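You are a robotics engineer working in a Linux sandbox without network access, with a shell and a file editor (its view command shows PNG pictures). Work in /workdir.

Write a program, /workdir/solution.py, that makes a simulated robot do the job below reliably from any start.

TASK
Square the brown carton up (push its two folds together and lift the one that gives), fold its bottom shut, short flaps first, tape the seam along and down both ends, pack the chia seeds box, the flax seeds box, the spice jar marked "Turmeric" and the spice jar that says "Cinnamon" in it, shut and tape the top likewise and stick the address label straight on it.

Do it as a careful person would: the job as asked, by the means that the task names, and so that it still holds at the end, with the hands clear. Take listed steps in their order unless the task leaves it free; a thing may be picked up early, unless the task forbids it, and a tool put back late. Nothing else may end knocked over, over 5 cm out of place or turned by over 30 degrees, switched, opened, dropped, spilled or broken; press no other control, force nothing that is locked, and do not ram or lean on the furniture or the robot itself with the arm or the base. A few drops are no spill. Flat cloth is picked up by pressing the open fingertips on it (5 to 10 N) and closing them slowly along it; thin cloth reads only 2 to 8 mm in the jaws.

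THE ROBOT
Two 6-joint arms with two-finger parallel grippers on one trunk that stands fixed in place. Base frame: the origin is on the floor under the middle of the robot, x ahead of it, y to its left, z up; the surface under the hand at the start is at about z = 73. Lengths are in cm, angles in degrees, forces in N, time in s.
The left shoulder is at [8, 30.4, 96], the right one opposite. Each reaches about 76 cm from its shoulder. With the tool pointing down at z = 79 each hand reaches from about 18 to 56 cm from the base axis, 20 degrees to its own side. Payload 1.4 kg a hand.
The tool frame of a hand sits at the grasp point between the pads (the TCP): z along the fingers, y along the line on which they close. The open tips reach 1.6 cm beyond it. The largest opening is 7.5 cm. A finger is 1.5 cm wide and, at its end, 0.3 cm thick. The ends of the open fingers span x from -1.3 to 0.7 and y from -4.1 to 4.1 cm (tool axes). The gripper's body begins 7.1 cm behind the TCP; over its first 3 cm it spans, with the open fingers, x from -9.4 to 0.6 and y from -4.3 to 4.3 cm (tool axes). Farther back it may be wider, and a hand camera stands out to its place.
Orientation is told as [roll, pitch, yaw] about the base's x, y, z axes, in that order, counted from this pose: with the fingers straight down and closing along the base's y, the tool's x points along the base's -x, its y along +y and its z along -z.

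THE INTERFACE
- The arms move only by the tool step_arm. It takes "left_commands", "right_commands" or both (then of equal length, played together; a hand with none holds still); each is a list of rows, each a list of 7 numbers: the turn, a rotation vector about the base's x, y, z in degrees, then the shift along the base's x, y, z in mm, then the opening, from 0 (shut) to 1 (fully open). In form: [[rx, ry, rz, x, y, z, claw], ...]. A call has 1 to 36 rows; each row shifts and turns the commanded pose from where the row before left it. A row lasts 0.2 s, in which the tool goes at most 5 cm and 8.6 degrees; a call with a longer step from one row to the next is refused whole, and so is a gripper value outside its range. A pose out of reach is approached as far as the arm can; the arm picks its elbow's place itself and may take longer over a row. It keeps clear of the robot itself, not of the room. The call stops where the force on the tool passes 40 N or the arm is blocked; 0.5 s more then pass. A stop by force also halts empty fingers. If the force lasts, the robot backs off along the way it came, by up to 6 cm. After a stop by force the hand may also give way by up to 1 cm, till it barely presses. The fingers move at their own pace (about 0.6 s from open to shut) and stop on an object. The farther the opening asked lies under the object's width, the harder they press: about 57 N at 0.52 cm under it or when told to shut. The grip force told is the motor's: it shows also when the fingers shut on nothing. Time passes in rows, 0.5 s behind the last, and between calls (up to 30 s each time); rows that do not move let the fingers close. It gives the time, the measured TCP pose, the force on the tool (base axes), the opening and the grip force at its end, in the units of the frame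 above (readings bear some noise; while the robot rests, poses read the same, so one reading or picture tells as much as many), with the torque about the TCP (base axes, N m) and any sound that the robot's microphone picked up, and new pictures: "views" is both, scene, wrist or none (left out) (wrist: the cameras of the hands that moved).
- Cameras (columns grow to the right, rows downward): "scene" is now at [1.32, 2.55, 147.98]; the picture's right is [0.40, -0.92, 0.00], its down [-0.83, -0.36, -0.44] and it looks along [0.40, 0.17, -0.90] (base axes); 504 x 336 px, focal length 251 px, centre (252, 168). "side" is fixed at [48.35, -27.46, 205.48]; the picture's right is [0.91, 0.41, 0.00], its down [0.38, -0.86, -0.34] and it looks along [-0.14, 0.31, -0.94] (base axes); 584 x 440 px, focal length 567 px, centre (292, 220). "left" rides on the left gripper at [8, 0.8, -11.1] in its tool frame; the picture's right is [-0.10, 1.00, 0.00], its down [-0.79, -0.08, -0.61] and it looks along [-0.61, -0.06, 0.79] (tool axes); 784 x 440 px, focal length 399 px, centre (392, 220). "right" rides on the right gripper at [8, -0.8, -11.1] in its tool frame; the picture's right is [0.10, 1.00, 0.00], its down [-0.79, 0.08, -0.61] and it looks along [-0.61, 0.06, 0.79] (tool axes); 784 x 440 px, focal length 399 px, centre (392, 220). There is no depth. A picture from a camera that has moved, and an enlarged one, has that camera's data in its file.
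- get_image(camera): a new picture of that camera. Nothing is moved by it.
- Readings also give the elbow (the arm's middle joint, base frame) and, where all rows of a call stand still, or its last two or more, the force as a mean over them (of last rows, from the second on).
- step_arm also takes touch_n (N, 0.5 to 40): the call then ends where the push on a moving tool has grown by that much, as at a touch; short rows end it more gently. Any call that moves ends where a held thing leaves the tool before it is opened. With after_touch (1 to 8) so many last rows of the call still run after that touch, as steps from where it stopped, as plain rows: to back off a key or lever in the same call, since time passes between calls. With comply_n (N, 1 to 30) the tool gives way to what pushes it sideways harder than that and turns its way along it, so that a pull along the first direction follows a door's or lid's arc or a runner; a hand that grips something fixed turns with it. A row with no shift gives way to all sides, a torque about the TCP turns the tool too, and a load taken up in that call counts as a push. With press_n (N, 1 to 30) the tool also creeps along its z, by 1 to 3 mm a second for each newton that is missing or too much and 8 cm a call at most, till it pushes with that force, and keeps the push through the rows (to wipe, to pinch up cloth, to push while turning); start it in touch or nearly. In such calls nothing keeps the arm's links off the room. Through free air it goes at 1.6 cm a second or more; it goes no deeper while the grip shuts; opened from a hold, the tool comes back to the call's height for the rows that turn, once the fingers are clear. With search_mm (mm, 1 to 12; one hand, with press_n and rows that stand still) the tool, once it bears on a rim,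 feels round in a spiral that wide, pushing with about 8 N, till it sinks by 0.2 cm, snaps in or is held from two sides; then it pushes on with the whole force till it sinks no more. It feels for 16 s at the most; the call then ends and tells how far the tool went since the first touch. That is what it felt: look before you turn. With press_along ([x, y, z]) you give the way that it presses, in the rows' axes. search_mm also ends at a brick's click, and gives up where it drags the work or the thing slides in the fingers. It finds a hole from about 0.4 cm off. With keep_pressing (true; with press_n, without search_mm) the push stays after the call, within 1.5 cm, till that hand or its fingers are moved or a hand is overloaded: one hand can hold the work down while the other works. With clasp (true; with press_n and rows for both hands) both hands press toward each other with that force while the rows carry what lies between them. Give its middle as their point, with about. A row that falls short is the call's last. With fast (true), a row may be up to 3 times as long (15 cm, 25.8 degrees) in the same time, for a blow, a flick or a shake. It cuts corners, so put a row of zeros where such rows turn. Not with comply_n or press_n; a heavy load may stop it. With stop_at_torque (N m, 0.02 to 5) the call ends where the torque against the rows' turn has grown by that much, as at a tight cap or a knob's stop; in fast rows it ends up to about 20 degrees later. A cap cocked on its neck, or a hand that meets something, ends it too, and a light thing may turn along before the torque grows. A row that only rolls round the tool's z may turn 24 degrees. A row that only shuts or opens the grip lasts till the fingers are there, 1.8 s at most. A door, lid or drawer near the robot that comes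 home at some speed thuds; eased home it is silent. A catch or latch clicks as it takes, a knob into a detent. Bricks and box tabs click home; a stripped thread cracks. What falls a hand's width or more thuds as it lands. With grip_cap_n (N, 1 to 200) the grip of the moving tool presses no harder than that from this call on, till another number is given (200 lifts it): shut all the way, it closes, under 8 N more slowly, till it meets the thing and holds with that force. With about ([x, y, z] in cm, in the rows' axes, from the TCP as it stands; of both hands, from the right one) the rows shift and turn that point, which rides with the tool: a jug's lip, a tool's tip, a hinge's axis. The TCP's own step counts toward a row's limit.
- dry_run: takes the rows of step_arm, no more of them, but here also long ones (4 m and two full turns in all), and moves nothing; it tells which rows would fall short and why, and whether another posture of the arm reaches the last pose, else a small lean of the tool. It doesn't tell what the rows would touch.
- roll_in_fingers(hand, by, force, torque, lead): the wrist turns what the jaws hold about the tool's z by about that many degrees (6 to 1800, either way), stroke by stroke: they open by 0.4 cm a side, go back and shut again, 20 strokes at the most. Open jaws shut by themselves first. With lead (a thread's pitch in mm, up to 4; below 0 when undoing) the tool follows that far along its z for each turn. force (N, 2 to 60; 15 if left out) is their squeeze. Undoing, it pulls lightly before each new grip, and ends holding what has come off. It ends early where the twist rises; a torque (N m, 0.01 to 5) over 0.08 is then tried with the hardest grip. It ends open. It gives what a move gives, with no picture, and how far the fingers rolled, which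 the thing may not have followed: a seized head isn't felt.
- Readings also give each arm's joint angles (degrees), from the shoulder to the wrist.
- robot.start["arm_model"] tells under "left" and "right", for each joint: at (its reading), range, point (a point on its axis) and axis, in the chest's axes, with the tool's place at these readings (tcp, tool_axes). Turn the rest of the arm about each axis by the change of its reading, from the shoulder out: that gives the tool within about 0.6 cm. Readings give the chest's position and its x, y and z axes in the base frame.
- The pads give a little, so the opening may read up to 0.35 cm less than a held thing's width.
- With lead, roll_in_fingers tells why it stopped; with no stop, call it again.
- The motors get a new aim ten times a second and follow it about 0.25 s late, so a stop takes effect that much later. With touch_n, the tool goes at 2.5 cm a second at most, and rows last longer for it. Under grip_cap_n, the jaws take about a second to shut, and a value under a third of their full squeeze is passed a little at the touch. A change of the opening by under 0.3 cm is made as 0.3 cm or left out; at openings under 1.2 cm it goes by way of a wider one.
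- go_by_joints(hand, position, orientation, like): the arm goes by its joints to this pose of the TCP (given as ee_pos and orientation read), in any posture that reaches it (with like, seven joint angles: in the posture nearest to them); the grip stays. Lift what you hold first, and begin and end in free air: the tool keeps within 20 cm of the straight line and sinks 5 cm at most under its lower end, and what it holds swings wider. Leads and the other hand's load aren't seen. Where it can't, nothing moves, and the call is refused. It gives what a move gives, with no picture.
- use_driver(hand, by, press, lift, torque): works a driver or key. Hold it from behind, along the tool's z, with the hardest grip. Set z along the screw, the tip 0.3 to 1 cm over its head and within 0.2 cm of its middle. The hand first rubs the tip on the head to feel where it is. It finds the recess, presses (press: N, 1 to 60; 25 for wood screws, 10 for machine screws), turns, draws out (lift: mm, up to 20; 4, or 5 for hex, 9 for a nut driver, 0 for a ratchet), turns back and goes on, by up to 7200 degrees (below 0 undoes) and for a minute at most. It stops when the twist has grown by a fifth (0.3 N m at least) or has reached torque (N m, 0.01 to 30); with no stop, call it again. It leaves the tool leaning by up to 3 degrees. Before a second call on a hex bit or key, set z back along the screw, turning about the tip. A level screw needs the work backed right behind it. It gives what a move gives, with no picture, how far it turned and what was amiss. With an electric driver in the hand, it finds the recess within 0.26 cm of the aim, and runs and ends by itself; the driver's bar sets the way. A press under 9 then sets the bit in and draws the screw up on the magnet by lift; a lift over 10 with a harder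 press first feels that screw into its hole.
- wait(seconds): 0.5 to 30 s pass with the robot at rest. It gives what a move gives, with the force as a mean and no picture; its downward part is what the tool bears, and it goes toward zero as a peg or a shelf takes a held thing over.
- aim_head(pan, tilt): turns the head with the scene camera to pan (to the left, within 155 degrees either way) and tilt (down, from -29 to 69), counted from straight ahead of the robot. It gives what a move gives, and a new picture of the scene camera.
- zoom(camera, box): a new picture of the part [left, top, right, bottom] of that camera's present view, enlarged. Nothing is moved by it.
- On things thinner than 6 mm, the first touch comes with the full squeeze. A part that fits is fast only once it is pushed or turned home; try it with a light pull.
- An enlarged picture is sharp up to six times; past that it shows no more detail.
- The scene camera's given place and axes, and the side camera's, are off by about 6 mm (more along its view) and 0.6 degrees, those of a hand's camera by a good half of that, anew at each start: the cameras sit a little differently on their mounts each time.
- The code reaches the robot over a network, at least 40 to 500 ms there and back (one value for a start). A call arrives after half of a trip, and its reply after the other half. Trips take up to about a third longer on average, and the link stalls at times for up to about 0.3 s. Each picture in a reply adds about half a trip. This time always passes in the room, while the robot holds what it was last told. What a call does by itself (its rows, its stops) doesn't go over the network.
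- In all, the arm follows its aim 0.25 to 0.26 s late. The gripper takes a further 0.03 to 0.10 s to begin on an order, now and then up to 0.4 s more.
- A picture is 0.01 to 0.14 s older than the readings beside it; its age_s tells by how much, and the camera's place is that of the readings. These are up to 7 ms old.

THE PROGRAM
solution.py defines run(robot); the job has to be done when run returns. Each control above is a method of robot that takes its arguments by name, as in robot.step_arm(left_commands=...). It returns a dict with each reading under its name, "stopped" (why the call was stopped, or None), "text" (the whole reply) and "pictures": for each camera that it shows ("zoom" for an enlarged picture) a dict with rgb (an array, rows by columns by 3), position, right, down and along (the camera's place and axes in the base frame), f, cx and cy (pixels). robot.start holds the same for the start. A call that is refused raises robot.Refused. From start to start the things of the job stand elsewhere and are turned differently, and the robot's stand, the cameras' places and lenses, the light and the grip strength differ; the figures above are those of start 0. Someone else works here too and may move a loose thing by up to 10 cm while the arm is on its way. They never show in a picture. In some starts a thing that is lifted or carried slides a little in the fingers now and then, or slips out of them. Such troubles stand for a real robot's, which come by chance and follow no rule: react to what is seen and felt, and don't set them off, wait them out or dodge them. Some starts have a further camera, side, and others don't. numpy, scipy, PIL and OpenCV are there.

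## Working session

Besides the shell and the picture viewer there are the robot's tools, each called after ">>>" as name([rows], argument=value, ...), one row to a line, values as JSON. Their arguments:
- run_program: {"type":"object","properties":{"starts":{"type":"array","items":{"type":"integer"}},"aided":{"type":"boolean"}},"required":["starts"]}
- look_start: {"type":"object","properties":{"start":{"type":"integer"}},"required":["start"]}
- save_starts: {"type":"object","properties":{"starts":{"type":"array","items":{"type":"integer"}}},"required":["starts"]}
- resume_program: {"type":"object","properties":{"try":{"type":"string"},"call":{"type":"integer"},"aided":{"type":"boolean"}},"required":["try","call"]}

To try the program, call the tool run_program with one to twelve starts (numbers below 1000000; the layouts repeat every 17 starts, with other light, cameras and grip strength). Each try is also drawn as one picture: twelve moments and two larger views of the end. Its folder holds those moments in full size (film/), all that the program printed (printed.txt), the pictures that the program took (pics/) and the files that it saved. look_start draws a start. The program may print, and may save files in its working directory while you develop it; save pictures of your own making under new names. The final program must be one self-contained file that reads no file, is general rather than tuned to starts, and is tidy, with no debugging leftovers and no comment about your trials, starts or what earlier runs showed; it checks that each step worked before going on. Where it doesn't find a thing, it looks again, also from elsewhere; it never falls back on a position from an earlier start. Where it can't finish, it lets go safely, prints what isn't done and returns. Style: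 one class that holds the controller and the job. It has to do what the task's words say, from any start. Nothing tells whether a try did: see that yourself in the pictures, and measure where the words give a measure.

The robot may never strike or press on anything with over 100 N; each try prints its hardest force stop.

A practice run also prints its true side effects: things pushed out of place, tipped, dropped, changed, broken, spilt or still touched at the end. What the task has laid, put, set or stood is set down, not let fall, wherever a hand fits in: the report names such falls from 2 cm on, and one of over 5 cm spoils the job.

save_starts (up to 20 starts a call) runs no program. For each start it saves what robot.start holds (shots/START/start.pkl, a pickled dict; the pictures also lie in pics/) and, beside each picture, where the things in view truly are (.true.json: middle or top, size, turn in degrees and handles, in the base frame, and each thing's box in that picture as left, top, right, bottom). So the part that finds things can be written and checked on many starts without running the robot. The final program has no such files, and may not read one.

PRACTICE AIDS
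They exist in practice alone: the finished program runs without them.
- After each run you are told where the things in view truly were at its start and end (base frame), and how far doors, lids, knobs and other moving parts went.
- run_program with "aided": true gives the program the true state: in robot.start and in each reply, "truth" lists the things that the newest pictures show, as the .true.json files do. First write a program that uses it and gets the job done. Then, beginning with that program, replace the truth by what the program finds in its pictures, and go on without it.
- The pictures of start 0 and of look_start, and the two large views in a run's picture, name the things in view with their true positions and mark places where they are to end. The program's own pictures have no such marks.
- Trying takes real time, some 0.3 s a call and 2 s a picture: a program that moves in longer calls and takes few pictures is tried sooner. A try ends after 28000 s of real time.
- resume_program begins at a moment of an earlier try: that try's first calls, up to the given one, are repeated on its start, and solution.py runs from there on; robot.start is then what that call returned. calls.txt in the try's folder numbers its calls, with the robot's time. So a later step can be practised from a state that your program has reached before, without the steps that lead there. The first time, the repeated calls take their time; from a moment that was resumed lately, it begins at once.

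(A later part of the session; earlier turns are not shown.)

```bash
cd /workdir && wc -l src/*.py && cat src/j_tape.py
```

```text
   272 src/a_geometry.py
   228 src/b_models.py
   246 src/b_vision.py
   311 src/c_control.py
    82 src/d_capture.py
    95 src/e_calibrate.py
   238 src/f_survey.py
   175 src/g_open.py
   152 src/h_carry.py
   117 src/i_fold.py
    94 src/j_gun.py
   143 src/j_tape.py
   135 src/k_pack.py
   121 src/l_label.py
   111 src/m_job.py
     4 src/z_run.py
  2524 total

    # ------------------------------------------------------------ taping

    def roller_way(self, path):
        """Waypoints for the gun. A row has the roller's place along the seam and over it, the tilt and the push."""
        along, over, tilt, push_along, push_up = np.array(path, float).T
        top, held = carton_top(self.carton), self.load['right']['frame']
        frames = (top @ shift(np.outer(along, X) + np.outer(over, Z)) @ turn(Y, tilt) @ pose(np.column_stack([-Z, X, -Y]))
                  @ shift(-ROLLER) @ np.linalg.inv(held))
        pushes = np.outer(push_along, top[:3, 0]) + np.outer(push_up, Z)
        return [pushing(frame, push, apply(held, ROLLER)) for frame, push in zip(frames, pushes)]

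    def roller_place(self):
        """Where the roller is along the seam, across it and over it."""
        return apply(np.linalg.inv(carton_top(self.carton)) @ self.hand_pose('right') @ self.load['right']['frame'], ROLLER)

    def gun_sweep(self, way):
        """The balls that the right arm and the gun pass through on a way."""
        centres, radii = self.along('right', np.array([frame for frame, _ in way]))
        return centres.reshape(-1, 3), np.tile(radii, len(way))

    def hold_long_flaps(self, other):
        """Presses both long flaps shut with the left fingers near the seam's left end. Returns their pose."""
        angles, openings = np.array([45, 60, 75, 90]), [7.5, 7.5, 6.8, 4.9, 3.8, 3.4]
        heights = np.r_[9, 6, 4.6 * cos(angles) + .1]
        lean, side = grid([35, 45, 55], [1, -1])
        grips = tool(np.outer(sin(lean), X) - np.outer(cos(lean), Z), -np.outer(side, X), np.zeros(3))
        aside = 3.2 * (sin(self.carton['upper'][NEAR]) - sin(self.carton['upper'][FAR]))
        tips = np.column_stack([np.full(6, -5), aside * np.array([1, 1, 1, .5, 0, 0]), heights])
        way = self.choose('hold the long flaps', 'left', carton_top(self.carton) @ shift(tips) @ grips[:, None],
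                          self.obstacles(['carton']), abs(lean - 45) / 20, opening=np.array(openings), other=other)
        self.travel('left', way[0], FULL_OPENING, hold=0)
        self.move('left', way[1], step=1.2)
        for frame, angle, opening in zip(way[2:], angles, openings[2:]):
            self.move('left', pushing(frame, -16 * sin(angle) * Z), opening=opening)
        picture = self.look(corners(slab(carton_top(self.carton), (LENGTH, WIDTH), FLAP)))
        if any(flute_angle(picture, self.carton, wall) is not None for wall in (NEAR, FAR)):
            raise Trouble('the long flaps did not shut')
        self.carton, = self.with_flaps([90], NEAR, FAR)
        return way[-1]

    def hold_edge(self, gun_way):
        """Moves the left fingertips from the seam to the far edge of the carton's top, and presses there. Returns their pose."""
        place, lean, heading, roll = grid([-6, -2, 2, 6], [30, 45, 58], [-90, -65, -40, -15, 10], [0, 45, -45, 90, -90, 180])
        ahead = np.column_stack([cos(heading), sin(heading), 0 * heading])
        grips = tool(ahead * sin(lean)[:, None] - np.outer(cos(lean), Z), -ahead, np.outer(place, X) + (WIDTH / 2 - .9) * Y)
        ways = carton_top(self.carton) @ shift([(0, 0, 3.5), (0, 0, .3)]) @ (grips @ turn(Z, roll))[:, None]
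        cost = abs(lean - 30) / 40 + abs(place) / 15 + abs(sin(roll)) / 5
        above, down = self.choose('steady the carton', 'left', ways, self.obstacles(), cost,
                                  lambda k: {'left': [pushing(ways[k, 1], -16 * Z)] * len(gun_way) + [ways[k, 0]], 'right': gun_way},
                                  opening=0, tips=4, other=self.gun_sweep(gun_way))
        seam = self.aim['left'][0]
        self.move('left', seam, shift(3.5 * Z) @ seam)
        self.travel('left', above, 0, hold=0)
        self.move('left', down, pushing(down, -16 * Z), step=1)
        return down

    def roll_tape(self, path, backing=None, **options):
        """Leads the roller along a path, against the left hand's hold if given."""
        ways = {'right': self.roller_way(path)}
        if backing is not None:
            along = carton_top(self.carton)[:3, 0]
            ways['left'] = [pushing(backing, -16 * Z - .7 * row[3] * along) for row in path]
        self.heard = ''
        self.follow(ways, **{'step': .6, 'hold': 2, **options})
        self.note('roll', self.roller_place(), self.heard.replace('heard:', '')[:24])
        if np.linalg.norm(self.roller_place()[::2] - path[-1][:2]) > 2.8:
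            raise Trouble('the roller got stuck')

    def cross_edge(self, wall, backing):
        """Takes the roller from the right end wall, which it has felt at a place along the seam, on to the top."""
        on, clear = ROLLER_RADIUS, max(wall, ROLLER_END) + .7
        self.roll_tape([(wall, -.4, 5, 0, 0), (clear, -.4, 5, 0, 0)], backing, step=.8)
        for inside in wall - 2.7, wall - 4:
            self.roll_tape([(clear, 2, 5, 0, 0), (inside, 2, 5, 0, 0), (inside, on - .7, 5, 0, 0)], step=.8)
            if self.roller_place()[0] < wall - 2:
                break
        self.roll_tape([(inside - 1, on, 5, 0, -6)])
        if self.roller_place()[2] < .1:
            raise Trouble('the roller slipped off the edge')

    def tape_seam(self):
        """Runs tape up the right end wall, along the seam and down the left end wall, and cuts it there."""
        end, on, low = ROLLER_END, ROLLER_RADIUS, -5.3
        up = [(end + 2, low, 5, 0, 0), (end, low, 5, 0, 0), (end, low, 5, -5, 0), (end, -.4, 5, -5, 0)]
        over = [(end + .7, 2, 5, 0, 0), (end - 3, on, 5, 0, -6), (1, on, 0, 0, -6)]
        along = [(-4, on, -20, 0, -6), (-7, on, -45, 0, -6), (-8.3, on, -58, 0, -5)]
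        down = [(-8.5, 1.3, -58, 0, 0), (-end - .5, 1.3, -58, 0, 0), (-end - .6, -1.2, -58, 0, 0),
                (-end, -1.2, -58, 0, 0), (-end, -1.2, -58, 5, 0), (-end, low, -58, 5, 0)]
        cut = [(-end, low, tilt, 5, 0) for tilt in (-38, -31, -24, -17)]
        away = [(-end - 3, low + 1, -38, 0, 0), (-end - 3, 4, -38, 0, 0)]
        self.travel('right', self.roller_way([(end + 5.5, -3, 5, 0, 0)])[0][0], hold=3)
        self.measure_gun()
        backing = self.hold_long_flaps(self.gun_sweep(self.roller_way(up + over)))
        self.roll_tape(up[:1], step=1.5)
        self.roll_tape(up[1:3], backing, hold=3)
        self.roll_tape(up[3:], backing)
        self.cross_edge(self.roller_place()[0], backing)
        self.roll_tape(over[-1:])
        backing = self.hold_edge(self.roller_way(over[-1:] + along + down + cut[:2] + away))
        self.roll_tape(along, backing)
        self.roll_tape(down[:3], backing)
        self.roll_tape(down[3:5], backing, hold=3)
        self.roll_tape(down[5:], backing)
        for row in cut:
            self.roll_tape([row], backing)
            if 'snap' in self.heard:
                break
        self.roll_tape([(*row[:3], 0, 0), *away], backing, step=1.5, hold=0)
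        self.move('left', backing, shift(4 * Z) @ backing, hold=0)
        self.park('left')

    def is_taped(self):
        """Whether the flaps lie shut and the seam and the end wall that the head sees show the colour of tape."""
        if self.carton['upper'][[NEAR, FAR]].min() < 78:
            return False
        top = carton_top(self.carton)
        self.clear_view(corners(slab(top, (LENGTH + 2, WIDTH), 0)))
        picture = self.look(corners(box(top, (-12, -8, -6), (12, 8, 0))), 4)

        def blueness(points):
            return tones(sample(picture['rgb'], project(picture, apply(top, points))[None])[0])[:, 1]

        def strip(across):
            return blueness(np.column_stack(grid(np.linspace(-8, 8, 17), across, [-.3])))

        def tail(across):
            return blueness(np.column_stack(grid([-LENGTH / 2 - BOARD], across, np.linspace(-1.2, -3.6, 5))))

        self.note('tape', np.array([np.median(part(across)) for part in (strip, tail) for across in ([-.8, .8], [-5, 5])]))
        return all(np.mean(part([-.8, .8]) < np.median(part([-5, 5])) - .3) > .7 for part in (strip, tail))

    def tape_shut(self):
        """Tapes the seam, lays the gun down and looks whether the tape holds the flaps."""
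        if not self.is_taped():
            self.shut_long_flaps()
            self.fetch_gun()
            self.tape_seam()
            self.lay_gun(self.gun_rest)
            self.check_carton(*self.with_flaps([42], NEAR, FAR), skew=0, flaps=(6, 0, 6, 0))
            if not self.is_taped():
                raise Trouble('the tape does not hold the seam')
        self.carton = dict(self.carton, upper=np.full(4, 90.), taped=True)
```

```bash
cd /workdir && cat src/m_job.py && cat dev/all.py && cat dev/wrap.py
```

```text
    # ------------------------------------------------------------ the job

    def set_upright(self, place):
        """Stands the lying carton up at a place."""
        for _ in range(3):
            if not lying(self.carton):
                return
            self.align_carton()
            before = self.carton
            self.stand_up(*self.free_place(*place))
            self.check_carton(before, flaps=5)
        raise Trouble('the carton does not stand')

    def lay_over(self):
        """Tips the carton, whose upper end is taped shut, on to its side."""
        for _ in range(3):
            if lying(self.carton):
                return
            before = self.carton
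            self.tumble_carton(49.5, self.free_place(46, -16, -90)[1])
            self.check_carton(before, skew=0)
        raise Trouble('the carton does not tip over')

    def back_off(self, hand):
        """Lets go of a flap and draws the hand a little away from all that it is near."""
        frame = self.aim[hand][0]
        if not self.load[hand] and self.opening[hand] == 0 and self.width(hand) > .1:
            self.grip(hand, min(self.width(hand) + 1.5, FULL_OPENING))
        directions = unit([Z, Z - frame[:3, 2], .2 * Z - frame[:3, 2], Z - X, Z + Y, Z - Y])
        ways = shift(directions[:, None] * np.array([1, 2.5, 4, 6])[:, None]) @ frame
        angles, margin = self.solve(hand, ways)
        room = np.minimum(self.clearance(hand, angles, self.obstacles()), 2).mean(1)
        if room.max() < 2 and margin.min(1).max() > 0:
            self.move(hand, *ways[np.argmax(room - 9 * (margin.min(1) < 0))], step=1.2)

    def put_down(self, hand):
        """Sets what a hand holds back where it was taken; the label stays in the fingers."""
        name = self.load[hand]['name']
        if name == 'tape gun':
            self.lay_gun(self.gun_rest)
        elif name != 'label':
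            down = self.load[hand]['taken']
            self.travel(hand, shift(6 * Z) @ down)
            self.move(hand, down, step=.8, hold=2)
            self.load[hand] = None
            self.grip(hand, 6.2)
            self.note_thing(name, self.things[name])
            self.move(hand, shift(7 * Z) @ down)

    def free_hands(self):
        """Stops all pushing, sets down what the hands hold and parks them."""
        self.follow({hand: [self.hand_pose(hand)] for hand in SIDE}, step=3)
        for hand in SIDE:
            if self.load[hand] and self.load[hand]['name'] != 'label' and self.width(hand) < 1:
                self.load[hand] = None
        for hand in sorted(SIDE, key=lambda hand: bool(self.load[hand])):
            self.back_off(hand)
        for hand in sorted(SIDE, key=lambda hand: bool(self.load[hand])):
            if self.load[hand]:
                self.put_down(hand)
            self.park(hand)

    def recover(self):
        """Frees the hands and looks where everything is now."""
        self.free_hands()
        if self.solids['unknown']:
            return
        picture = self.overview()
        self.take_tone_of_wood(picture)
        peeled = self.label_plan and self.label_plan['peeled']
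        self.find_things([name for name in THINGS if name not in self.packed and not (name == 'label' and peeled)], picture)
        self.search(self.find_gun, picture, self.solids['trays'][1][0][:3, 3])
        may_tip = self.carton['skew'] > 75 if lying(self.carton) else self.carton['upper'].min() > 80 and not self.packed
        self.find_carton(self.carton, *[tipped(self.carton, *WORK_SPOT[:2])] * bool(may_tip))

    def steps(self):
        def closing(end):
            return [(f'fold the short {end} flaps', self.shut_short_flaps), (f'fold the long {end} flaps', self.shut_long_flaps),
                    (f'tape the {end}', self.tape_shut)]

        return [('look the table over', self.survey), ('square the carton up', self.square_up),
                ('stand the carton bottom up', lambda: self.set_upright(FOLDING_PLACE)), *closing('bottom'),
                ('tip the carton over', self.lay_over), ('stand the carton upright', lambda: self.set_upright(PACKING_PLACE)),
                *((f'pack the {name}', lambda name=name: self.pack(name)) for name in PLACES), *closing('top'),
                ('stick the label on', self.stick_label), ('put the tape gun back', self.return_gun),
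                ('take the hands away', self.park)]

    def insist(self, step):
        """Tries a step a few times. Returns None once it has worked, else what went wrong."""
        for attempt in range(5):
            self.whim = .12 * attempt
            try:
                if attempt:
                    self.recover()
                step()
                return None
            except (Trouble, self.robot.Refused) as error:
                trouble = str(error)
                self.note('TROUBLE', trouble)
        return trouble

    def do_job(self):
        steps = self.steps()
        for index, (_, step) in enumerate(steps):
            trouble = self.insist(step)
            if trouble:
                self.insist(self.free_hands)
                print(f'Gave up: {trouble}. Not done:', ', '.join(name for name, _ in steps[index:]))
                return
        print('The carton is packed, taped and labelled.')
def run(robot):
    import sys
    out = sys.stdout; sys.stdout = open('log.txt', 'w', buffering=1)
    b = Dev(robot)
    try: b.do_job(); b.park(); keep('end', b.look(carton_top(b.carton)[None, :3, 3], 5))
    except Exception: traceback.print_exc(file=sys.stdout)
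    sys.stdout = out; L = open('log.txt').read().splitlines()
    print(*[l[:110] for l in L if 'TROUBLE' in l][:4], L[-1][:110], sep='\n')
import pickle, base64, zlib, time, traceback
np.set_printoptions(precision=2, suppress=True, linewidth=170)
def pack(o):
    if isinstance(o, dict):
        return {k: (('png', cv2.imencode('.png', v)[1].tobytes()) if k == 'rgb' else pack(v)) for k, v in o.items()}
    return type(o)(pack(v) for v in o) if isinstance(o, (list, tuple)) else o
def unpack(o):
    if isinstance(o, dict):
        return {k: (cv2.imdecode(np.frombuffer(v[1], np.uint8), 1) if k == 'rgb' else unpack(v)) for k, v in o.items()}
    return type(o)(unpack(v) for v in o) if isinstance(o, (list, tuple)) else o
def keep(name, o): pickle.dump(pack(o), open(name + '.pkl', 'wb'))
def fetch(name): return unpack(pickle.load(open(name, 'rb')))
class Dev(CartonPacker):
    def __init__(s, robot):
        super().__init__(robot); s.n = 0; s.truth = robot.start.get('truth', []); s.t0 = time.time()
        if STATE:
            d = unpack(pickle.loads(base64.b64decode(STATE))); [d.pop(k, None) for k in ('reading', 'verbose', 'first', 'last')]; s.__dict__.update(d); s.solids.setdefault('unknown', [])
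    def call(s, name, **a):
        r = super().call(name, **a); s.n += 1
        if 'truth' in r: s.truth = r['truth']
        if name == 'step_arm' and (r['stopped'] or 'out of reach' in r['text']):
            print(f'[{s.n}] STOP', [l for l in r['text'].splitlines() if not l.startswith(('left_', 'right_', 'clock', 'chest', 'head'))])
            for h in SIDE:
                if h + '_commands' in a:
                    print('  ', h, 'now', r[h + '_joint angles'], 'F', r[h + '_contact_force'])
                    if s.verbose: print(np.c_[np.arange(1, len(s.sent[h]) + 1), inverse(h, s.sent[h])[0], inverse(h, s.sent[h])[1]].round(0))
        return r
    verbose = False
    def send(s, targets, options):
        s.sent = targets; return super().send(targets, options)
    def state(s):
        d = {k: v for k, v in s.__dict__.items() if k not in ('robot', 'truth', 't0', 'last_rate', 'sent') and not callable(v)}
        d['reading'] = {k: v for k, v in s.reading.items() if k not in ('pictures', 'truth')}
        if d['head']: d['head'] = dict(d['head'], rgb=0 * d['head']['rgb'])
        return d
    def mark(s, tag):
        keep(f'st_{s.n:04d}_{tag}', s.state()); print(f"[{s.n}] {tag} t={s.reading['clock']:.0f} real={time.time()-s.t0:.0f} cpu={time.process_time():.0f}")
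    def true(s, name): return [t for t in s.truth if t['name'] == name]
    def tell(s, tag='', look=True):
        if look: s.call('get_image', camera='scene')
        print(f'[{s.n}]', tag, ' '.join((t['name'][13:].replace('bottom','B').replace('top','T').replace(' flap','').replace(' wall','W').replace(' ','')+'=%.0f'%t['now'] if 'now' in t else f"C={t['centre']} yaw {t['yaw']} tilt {t['tilt']}") for t in sorted(s.truth,key=lambda t:t['name']) if t['name'].startswith('brown') and 'inside' not in t['name'] and ('now' not in t or abs(t['now'])>1.5) and not t['name'].endswith(('back wall','left wall'))))
    def note(s, *a):
        if a[0] in ('m', 'SEARCH'): return s.mine(*a)
        if a[0] not in ('steer', 'probe', 'touch') or s.verbose: print('  ', *[('%.2f' % x if isinstance(x, float) else x) for x in a])
    def mine(s, tag='', q=0, c=None):
        c = c or s.carton; f = c['frame']
        print(f"  {tag} q={q:.2f} at {f[:3,3].round(1)} yaw {yaw_of(f):.1f} skew {c['skew']:.0f} up {c['upper'].round()}", end=' '); s.tell()
    def permitted(s, ways):
        r = super().permitted(ways)
        if not r: print('x', end='')
        return r
    def best(s, what, rating, cost=0, ways_of=None):
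        try: k = super().best(what, rating, cost, ways_of)
        except Trouble:
            if len(rating) == len(s.last_rate[-1]): s.why(2)
            raise
        if (s.verbose or rating[k] < -.05) and len(rating) == len(s.last_rate[-1]): print('  ' + what, f'ok {(rating>0).sum()}/{len(rating)}', end=''); s.why(pick=[k])
        return k
    first, last = 0, 99
    def steps(s):
        def wrapped(i, name, step):
            def go():
                try: step()
                except Trouble as e:
                    print(f'[{s.n}] in', [f.name for f in traceback.extract_tb(e.__traceback__)[1:] if f.name != '<lambda>']); raise
                s.mark('%02d' % i + ''.join(w[:4] for w in name.split() if w not in ('the', 'carton')))
            return name, go
        return [wrapped(i, *st) for i, st in enumerate(super().steps()) if s.first <= i <= s.last]
    def snap(s, scale=3):
        s.photo(s.carton['frame'][None, :3, 3], scale)
    def rate(s, hand, candidates, obstacles, **options):
        r = super().rate(hand, candidates, obstacles, **options); s.last_rate = hand, candidates, obstacles, options, r; return r
    def why(s, count=3, pick=None):
        hand, C, obstacles, options, r = s.last_rate
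        for k in (np.argsort(-r)[:count] if pick is None else pick):
            a, m = s.solve(hand, C[k]); room = s.clearance(hand, a, obstacles, **options); i = room.argmin(); t = 2 * options.get('tips', 0)
            c, rad = s.balls(hand, a, options.get('opening')); d = np.array([(box_distance(c, o) - rad)[i, t:-2] for o in obstacles]); j, ball = np.unravel_index(d.argmin(), d.shape)
            f = obstacles[j][0]; f = f[i] if f.ndim == 3 else f
            print(f'  why {hand} #{k} {r[k]:.2f}: margin {m.min():.0f}@{m.argmin()} q={a[m.argmin()].round()} jump {abs(np.diff(a,axis=0)).max(initial=0):.0f} room {room.min():.1f}@{i} (solid {d.min():.1f} ball {ball+t}/{len(rad)} at {c[i,ball+t].round()} box {f[:3,3].round()} {obstacles[j][1].round(1)}) z={C[k][i][:3,2]} x={C[k][i][:3,0]}')
def peek(b, hand, target, direction, dist=20, **o):
    """dev: points the hand camera at target from a direction"""
    n = 3000; R = np.random.default_rng(1)
    d = unit(unit(direction) + R.normal(0, .15, (n, 3))); eye = target + d * dist
    cam = tool(-d, R.normal(size=(n, 3)), eye - TIP * d)
    F = cam @ turn(Y, 25) @ shift((-8, 0, 11.1))
    r = b.rate(hand, F[:, None], b.obstacles())
    k = np.argmax(np.minimum(r, .8) + d @ unit(direction) * 5 - abs(b.solve(hand, F)[0] - b.aimed_angles(hand)).max(1) / 900)
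    return b.travel(hand, F[k], hold=2, views='wrist')['pictures'][hand]
def full(b, tag):
    b.call('get_image', camera='scene')
    print(tag, ' '.join(t['name'][13:].replace('bottom','B').replace('top','T').replace(' flap','').replace(' wall','W').replace(' ','')+'=%.1f'%t['now'] if 'now' in t else f"C={t['centre']} yaw {t['yaw']}" for t in sorted(b.truth,key=lambda t:t['name']) if t['name'].startswith('brown') and 'inside' not in t['name']))
```

```bash
cd /workdir && ls runs/079_start47 | head -40 && ./lg 079_start47 . 200 150 | tail -90; cat src/j_gun.py
```

```text
calls.txt
end.pkl
film
film.png
log.txt
pics
printed.txt
solution.py
st_0066_00looktablover.pkl
st_0136_01squaup.pkl
st_0151_02stanbottup.pkl
st_0194_03foldshorbottflap.pkl
st_0244_04foldlongbottflap.pkl
st_0303_05tapebott.pkl
st_0314_06tipover.pkl
st_0376_07stanupri.pkl
st_0397_08packchiaseedbox.pkl
st_0418_09packflaxseedbox.pkl
st_0486_10packturmjar.pkl
st_0508_11packcinnjar.pkl
st_0520_12foldshortopflap.pkl
st_0574_13foldlongtopflap.pkl
 cal 0.04 [ 0.72 -0.1 -1.2 0.09 0.05 0.17] []
 cal 0.04 [ 0.66 -0.13 -1.32 0.14 0.11 0.19] [-0.01 -0.01 0.02 -0.02]
[66] 00looktablover t=166 real=190 cpu=32
 pinned 0.44 0.19
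 m q=1.40 at [51.3 -6.3 79.8] yaw -86.7 skew 18 up [-0 -0 0 0] [108] C=[51.7, -6.4, 73.2] yaw -86.0 tilt 0
 m q=1.37 at [52 -7.9 79.8] yaw -82.7 skew 82 up [-0 -0 -0 0] [122] C=[52.4, -8.1, 73.2] yaw -83.0 tilt 0
 m q=1.38 at [53.2 -9.5 79.8] yaw -79.1 skew 90 up [-0 -0 -0 0] [136] C=[53.6, -9.7, 73.2] yaw -79.0 tilt 0
[136] 01squaup t=409 real=405 cpu=45
 m q=1.24 at [ 40.3 -15.6 84.3] yaw -86.1 skew 88 up [ 1 -2 -1 -0] [151] C=[33.7, -16.1, 84.4] yaw -86.0 tilt 90 rightW=87
[151] 02stanbottup t=448 real=440 cpu=48
 m q=1.25 at [ 40.1 -15.2 84.3] yaw -86.7 skew 87 up [ 1 25 -1 1] [166] C=[33.7, -15.8, 84.4] yaw -85.0 tilt 90 rightB=28 rightW=86
 m q=1.24 at [ 40.1 -15.2 84.3] yaw -86.9 skew 86 up [ 1 25 -3 29] [181] C=[33.7, -15.8, 84.4] yaw -85.0 tilt 90 rightB=28 rightW=86
 m q=1.31 at [ 40 -15 84.3] yaw -86.1 skew 87 up [ 1 64 -5 64] [194] C=[33.7, -15.6, 84.4] yaw -86.0 tilt 90 rightB=65
[194] 03foldshorbottflap t=566 real=565 cpu=57
 m q=1.28 at [ 45 -17.7 84.3] yaw -48.6 skew 87 up [ 0 65 -4 64] [207] C=[40.2, -22.2, 84.4] yaw -49.0 tilt 90 rightB=65
 m q=1.15 at [ 45.9 -16.9 84.3] yaw -45.6 skew 89 up [-5 88 35 89] [228] C=[41.4, -21.7, 84.0] yaw -45.0 tilt 88 frontT=-26
 m q=1.22 at [ 46 -16.9 84.3] yaw -45.4 skew 89 up [38 86 31 88] [244] C=[41.8, -21.8, 84.0] yaw -45.0 tilt 88 frontB=41 frontT=-26
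[244] 04foldlongbottflap t=704 real=735 cpu=65
 gun [-0.02 -0.08 -0.13 -0.12 0.71 0.06] 0.48
 m q=1.05 at [ 46.2 -16.8 84.3] yaw -44.2 skew 89 up [89 86 88 88] [302] C=[42.1, -21.9, 84.0] yaw -44.0 tilt 88 backB=90 frontB=90 frontT=-26 leftB=9
 tape [-1.25 -0.5 -1.31 -0.49]
[303] 05tapebott t=864 real=1006 cpu=71
 m q=1.37 at [ 49.1 -16.2 79.8] yaw -89.6 skew 90 up [ 0 0 0 -0] [314] C=[49.4, -16.3, 86.5] yaw -90.0 tilt 180 backB=90 frontB=90 frontT=-26 leftB=90
[314] 06tipover t=899 real=1052 cpu=73
[323] in ['set_upright', 'stand_up', 'take_flap']
 TROUBLE did not get hold of the flap
 SEARCH q=1.36 at [ 50.9 -16.9 79.8] yaw -88.7 skew 90 up [0 0 0 0] [339] C=[51.2, -16.9, 86.5] yaw -88.0 tilt 180
[348] in ['set_upright', 'stand_up', 'take_flap']
 TROUBLE did not get hold of the flap
 SEARCH q=1.37 at [ 49.8 -16.7 79.8] yaw -90.2 skew 90 up [-0 0 0 0] [363] C=[50.2, -16.7, 86.5] yaw -90.0 tilt 180
 m q=1.31 at [ 38 -11.2 78.2] yaw -99.9 skew 90 up [ 2 -1 -1 -2] [376] C=[45.0, -12.4, 78.0] yaw -100.0 tilt 90 rightW=90
[376] 07stanupri t=1049 real=1239 cpu=115
 chia seeds box True left 0.42 [-0.64 -0 -0.77] [ 39.8 -14.81 73.7 ]
 m q=1.27 at [ 38 -11.2 78.2] yaw -99.9 skew 90 up [ 3 -1 -1 -2] [397] C=[45.0, -12.4, 78.0] yaw -100.0 tilt 90 rightW=90
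[397] 08packchiaseedbox t=1096 real=1290 cpu=118
 flax seeds box True left 0.81 [-0.5 -0 -0.87] [40.88 -8.55 73.7 ]
 m q=1.21 at [ 37.9 -11.2 78.2] yaw -99.9 skew 90 up [ 3 -0 -2 -2] [418] C=[45.0, -12.4, 78.0] yaw -100.0 tilt 90 rightW=90
[418] 09packflaxseedbox t=1142 real=1348 cpu=120
 turmeric jar False left 1.00 [-0.26 -0 -0.97] [31 5 73]
[426] STOP [
 left now [-19.3, 55.3, 0.0, 46.5, 60.3, 90.0, -5.9] F [-0.4, 0.1, -0.2]
[427] in ['pack', 'carry_goods', 'move', 'follow', 'send', 'send']
 TROUBLE an arm was stopped: stopped in row 6 (left hand): the held thing left the tool
 SEARCH q=1.22 at [ 38.2 -11.2 78.2] yaw -99.2 skew 90 up [ 1 -1 1 -3] [441] C=[45.0, -12.4, 78.0] yaw -100.0 tilt 90 rightW=90
 turmeric jar False left 1.00 [-0.26 -0 -0.97] [31 5 73]
[450] STOP [
 left now [-8.3, 45.6, 0.0, 53.1, 63.3, 102.2, -1.6] F [-4.0, -0.4, -1.8]
[451] in ['pack', 'carry_goods', 'travel', 'move', 'follow', 'send', 'send']
 TROUBLE an arm was stopped: stopped in row 5 (left hand): the held thing left the tool
 SEARCH q=1.22 at [ 38.2 -11.2 78.2] yaw -99.3 skew 90 up [ 1 -1 1 -3] [465] C=[45.0, -12.4, 78.0] yaw -100.0 tilt 90 rightW=90
 turmeric jar True left 0.42 [-0.17 -0 -0.98] [ 34.32 -14.04 73.7 ]
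 m q=1.21 at [ 38.1 -11.2 78.2] yaw -99.4 skew 90 up [ 2 -1 -0 -3] [486] C=[45.0, -12.4, 78.0] yaw -100.0 tilt 90 rightW=90
[486] 10packturmjar t=1282 real=1555 cpu=162
 cinnamon jar True left 0.38 [-0.17 -0 -0.98] [35.31 -7.51 73.7 ]
 m q=1.21 at [ 38.1 -11.2 78.2] yaw -99.4 skew 90 up [ 2 -0 -0 -3] [508] C=[45.0, -12.4, 78.0] yaw -100.0 tilt 90 rightW=90
[508] 11packcinnjar t=1330 real=1615 cpu=164
 m q=1.31 at [ 37.9 -11.2 78.2] yaw -99.8 skew 90 up [ 3 59 -1 59] [520] C=[45.0, -12.4, 78.0] yaw -100.0 tilt 90 rightT=59 rightW=90
[520] 12foldshortopflap t=1376 real=1666 cpu=166
 m q=1.24 at [ 44.5 -17.8 78.2] yaw -48.9 skew 91 up [ 1 60 1 60] [533] C=[50.0, -13.5, 78.0] yaw -49.0 tilt 90
xxx confirm carton 0.31 500
 m q=1.24 at [ 44.7 -18 78.2] yaw -49.1 skew 91 up [-10 88 36 91] [557] C=[49.9, -13.6, 78.0] yaw -49.0 tilt 90 backT=-10
 m q=1.33 at [ 44.6 -18.1 78.2] yaw -48.5 skew 91 up [40 87 35 90] [574] C=[49.9, -13.7, 78.0] yaw -49.0 tilt 90 backT=40
[574] 13foldlongtopflap t=1516 real=1858 cpu=174
 gun [ 0.08 -0.03 -0.13 0.04 0.54 -0 ] 0.48
 m q=1.16 at [ 44.6 -18.1 78.2] yaw -48.2 skew 91 up [88 87 88 90] [622] C=[49.9, -13.7, 78.0] yaw -48.0 tilt 90 backB=90 backT=90 frontT=90 rightT=90
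 tape [-1.27 -0.51 -0.73 -0.5 ]
[623] in ['tape_shut']
 TROUBLE the tape does not hold the seam
 SEARCH q=1.21 at [ 44.3 -17.8 78.2] yaw -48.1 skew 90 up [25 88 57 87] [638] backT=90
[638] in ['tape_shut', 'shut_long_flaps', 'fold_long_flap', 'turn_flap', 'best', 'best']
 TROUBLE found no way to fold a flap
 SEARCH q=1.21 at [ 44.3 -17.8 78.2] yaw -48.2 skew 90 up [25 87 57 89] [652] backT=90
[652] in ['tape_shut', 'shut_long_flaps', 'fold_long_flap', 'turn_flap', 'best', 'best']
 TROUBLE found no way to fold a flap
 SEARCH q=1.21 at [ 44.3 -17.8 78.2] yaw -48.3 skew 90 up [25 88 57 86] [667] backT=90
[667] in ['tape_shut', 'shut_long_flaps', 'fold_long_flap', 'turn_flap', 'best', 'best']
 TROUBLE found no way to fold a flap
 SEARCH q=1.21 at [ 44.3 -17.8 78.2] yaw -48.3 skew 90 up [25 88 57 89] [681] backT=90
[681] in ['tape_shut', 'shut_long_flaps', 'fold_long_flap', 'turn_flap', 'best', 'best']
 TROUBLE found no way to fold a flap
Gave up: found no way to fold a flap Not done: tape the top, stick the label on, put the tape gun back, take the hands away

    # ------------------------------------------------------------ the tape gun

    def look_for_gun(self):
        points = corners(slab(self.solids['trays'][1][0], (46, 46), 4))
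        self.clear_view(np.concatenate([corners(solid) for solid in self.solids['tape gun']]))
        picture = self.look(points)
        self.take_tone_of_wood(picture)
        self.search(self.find_gun, picture, self.solids['trays'][1][0][:3, 3])

    def gun_ways(self, places, camera_side):
        """For places (x, y, yaw) of the lying gun and for several grips: poses over the handle and at it, and a rating."""
        lean, place = ([TAPING_LEAN], [-5.8]) if camera_side > 0 else grid([28, 40, 15, 0, -10], [-7.3])
        grips = gun_grip(camera_side, np.array(lean), np.array(place))
        frames = standing(*np.transpose(places), GUN_LEVEL)[:, None] @ grips
        ways = shift([8 * Z, 3 * Z, 0 * Z]) @ frames[:, :, None]
        rating = self.rate('right', ways.reshape(-1, 3, 4, 4), self.obstacles(['tape gun']), opening=5, tips=4)
        return ways, rating.reshape(ways.shape[:2]), grips

    def take_gun(self, camera_side):
        """Takes the gun by its handle and lifts it, with the hand's camera towards its nose (1) or away (-1)."""
        place = self.things['tape gun']
        (ways,), (rating,), grips = self.gun_ways([place], camera_side)
        index = self.best('take the tape gun', rating)
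        way = ways[index]
        self.travel('right', way[0], 5, hold=0)
        self.confirm('tape gun', self.solids['tape gun'], lambda change: gun_model(change @ standing(*place, GUN_LEVEL)))
        self.move('right', *way[1:], step=1, hold=2)
        self.grip('right', 0, hold=6, grip_cap_n=200)
        if not 1.6 < self.width('right') < 2.8:
            self.grip('right', 5)
            self.move('right', way[0])
            raise Trouble('did not get hold of the tape gun')
        grip = np.linalg.inv(standing(*place, GUN_LEVEL)) @ self.hand_pose('right')
        grip[1, 3] = grips[index][1, 3]
        self.load['right'] = gun_load(grip)
        self.solids['tape gun'] = []
        self.move('right', way[1], way[0], step=1.2)

    def measure_gun(self):
        """Corrects how the gun sits in the hand, from the head's view of it. Returns how well it fits."""
        held, hand = self.load['right']['frame'], self.hand_pose('right')
        picture = self.look(np.concatenate([corners(solid) for solid in gun_solids(hand @ held)]))

        def changed(values):
            return shift(values[:3]) @ pose(spin(values[3:])) @ held

        guesses = [(0, 0, 0, 0, angle, 0) for angle in (0, -6, 6, -14, 14)]
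        values, quality = fit_best([picture], lambda v: gun_model(hand @ changed(v)), guesses, (.5, .3, .3, 1.2, 4, 1.2), keep=2)
        self.note('gun', values, quality)
        self.load['right'] = gun_load(np.linalg.inv(changed(values)))
        return quality

    def lay_gun(self, place):
        """Lays the held gun down at a place (x, y, yaw)."""
        frame = standing(*place, GUN_LEVEL)
        down = frame @ np.linalg.inv(self.load['right']['frame'])
        self.travel('right', shift(6 * Z) @ down, hold=0)
        self.move('right', shift(1.5 * Z) @ down, shift(-.3 * Z) @ down, step=.7, hold=2)
        self.load['right'] = None
        self.move('right', down)
        self.grip('right', 5)
        self.things['tape gun'], self.solids['tape gun'] = np.array(place), gun_solids(frame)
        self.move('right', shift(8 * Z) @ down, hold=0)

    def handy_gun_place(self):
        """A place on the gun's tray at which the wrist can take it with its camera either way, also if it is a little off."""
        x, y = self.solids['trays'][1][0][:2, 3]
        places = np.column_stack(grid(x + np.array([-5, -2.5, 0, 2.5]), y + np.array([-2, 0]), np.arange(0, 70, 5)))
        rating = np.min([self.gun_ways(places + error, side)[1].max(1) for side in (1, -1)
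                         for error in ((1, -1, 3), (-1, 1, -3))], 0)
        return places[self.best('turn the tape gun', rating, np.linalg.norm((places - (x, y, 0)) * (.05, .05, .01), axis=1))]

    def fetch_gun(self):
        """Takes the gun for taping; as it first lies, it has to be turned on its tray for that."""
        self.look_for_gun()
        if self.gun_rest is None:
            self.gun_home, self.gun_rest = self.things['tape gun'], self.handy_gun_place()
        if self.gun_ways([self.things['tape gun']], 1)[1].max() < .3:
            self.take_gun(-1)
            self.lay_gun(self.gun_rest)
            self.look_for_gun()
        self.take_gun(1)

    def return_gun(self):
        """Puts the gun back as it lay."""
        for _ in range(3):
            self.look_for_gun()
            apart = self.things['tape gun'] - self.gun_home
            if np.linalg.norm(apart[:2]) < 2 and abs(wrap(apart[2])) < 12:
                return
            self.take_gun(-1)
            self.lay_gun(self.gun_home)
        raise Trouble('the tape gun does not lie as it did')
```

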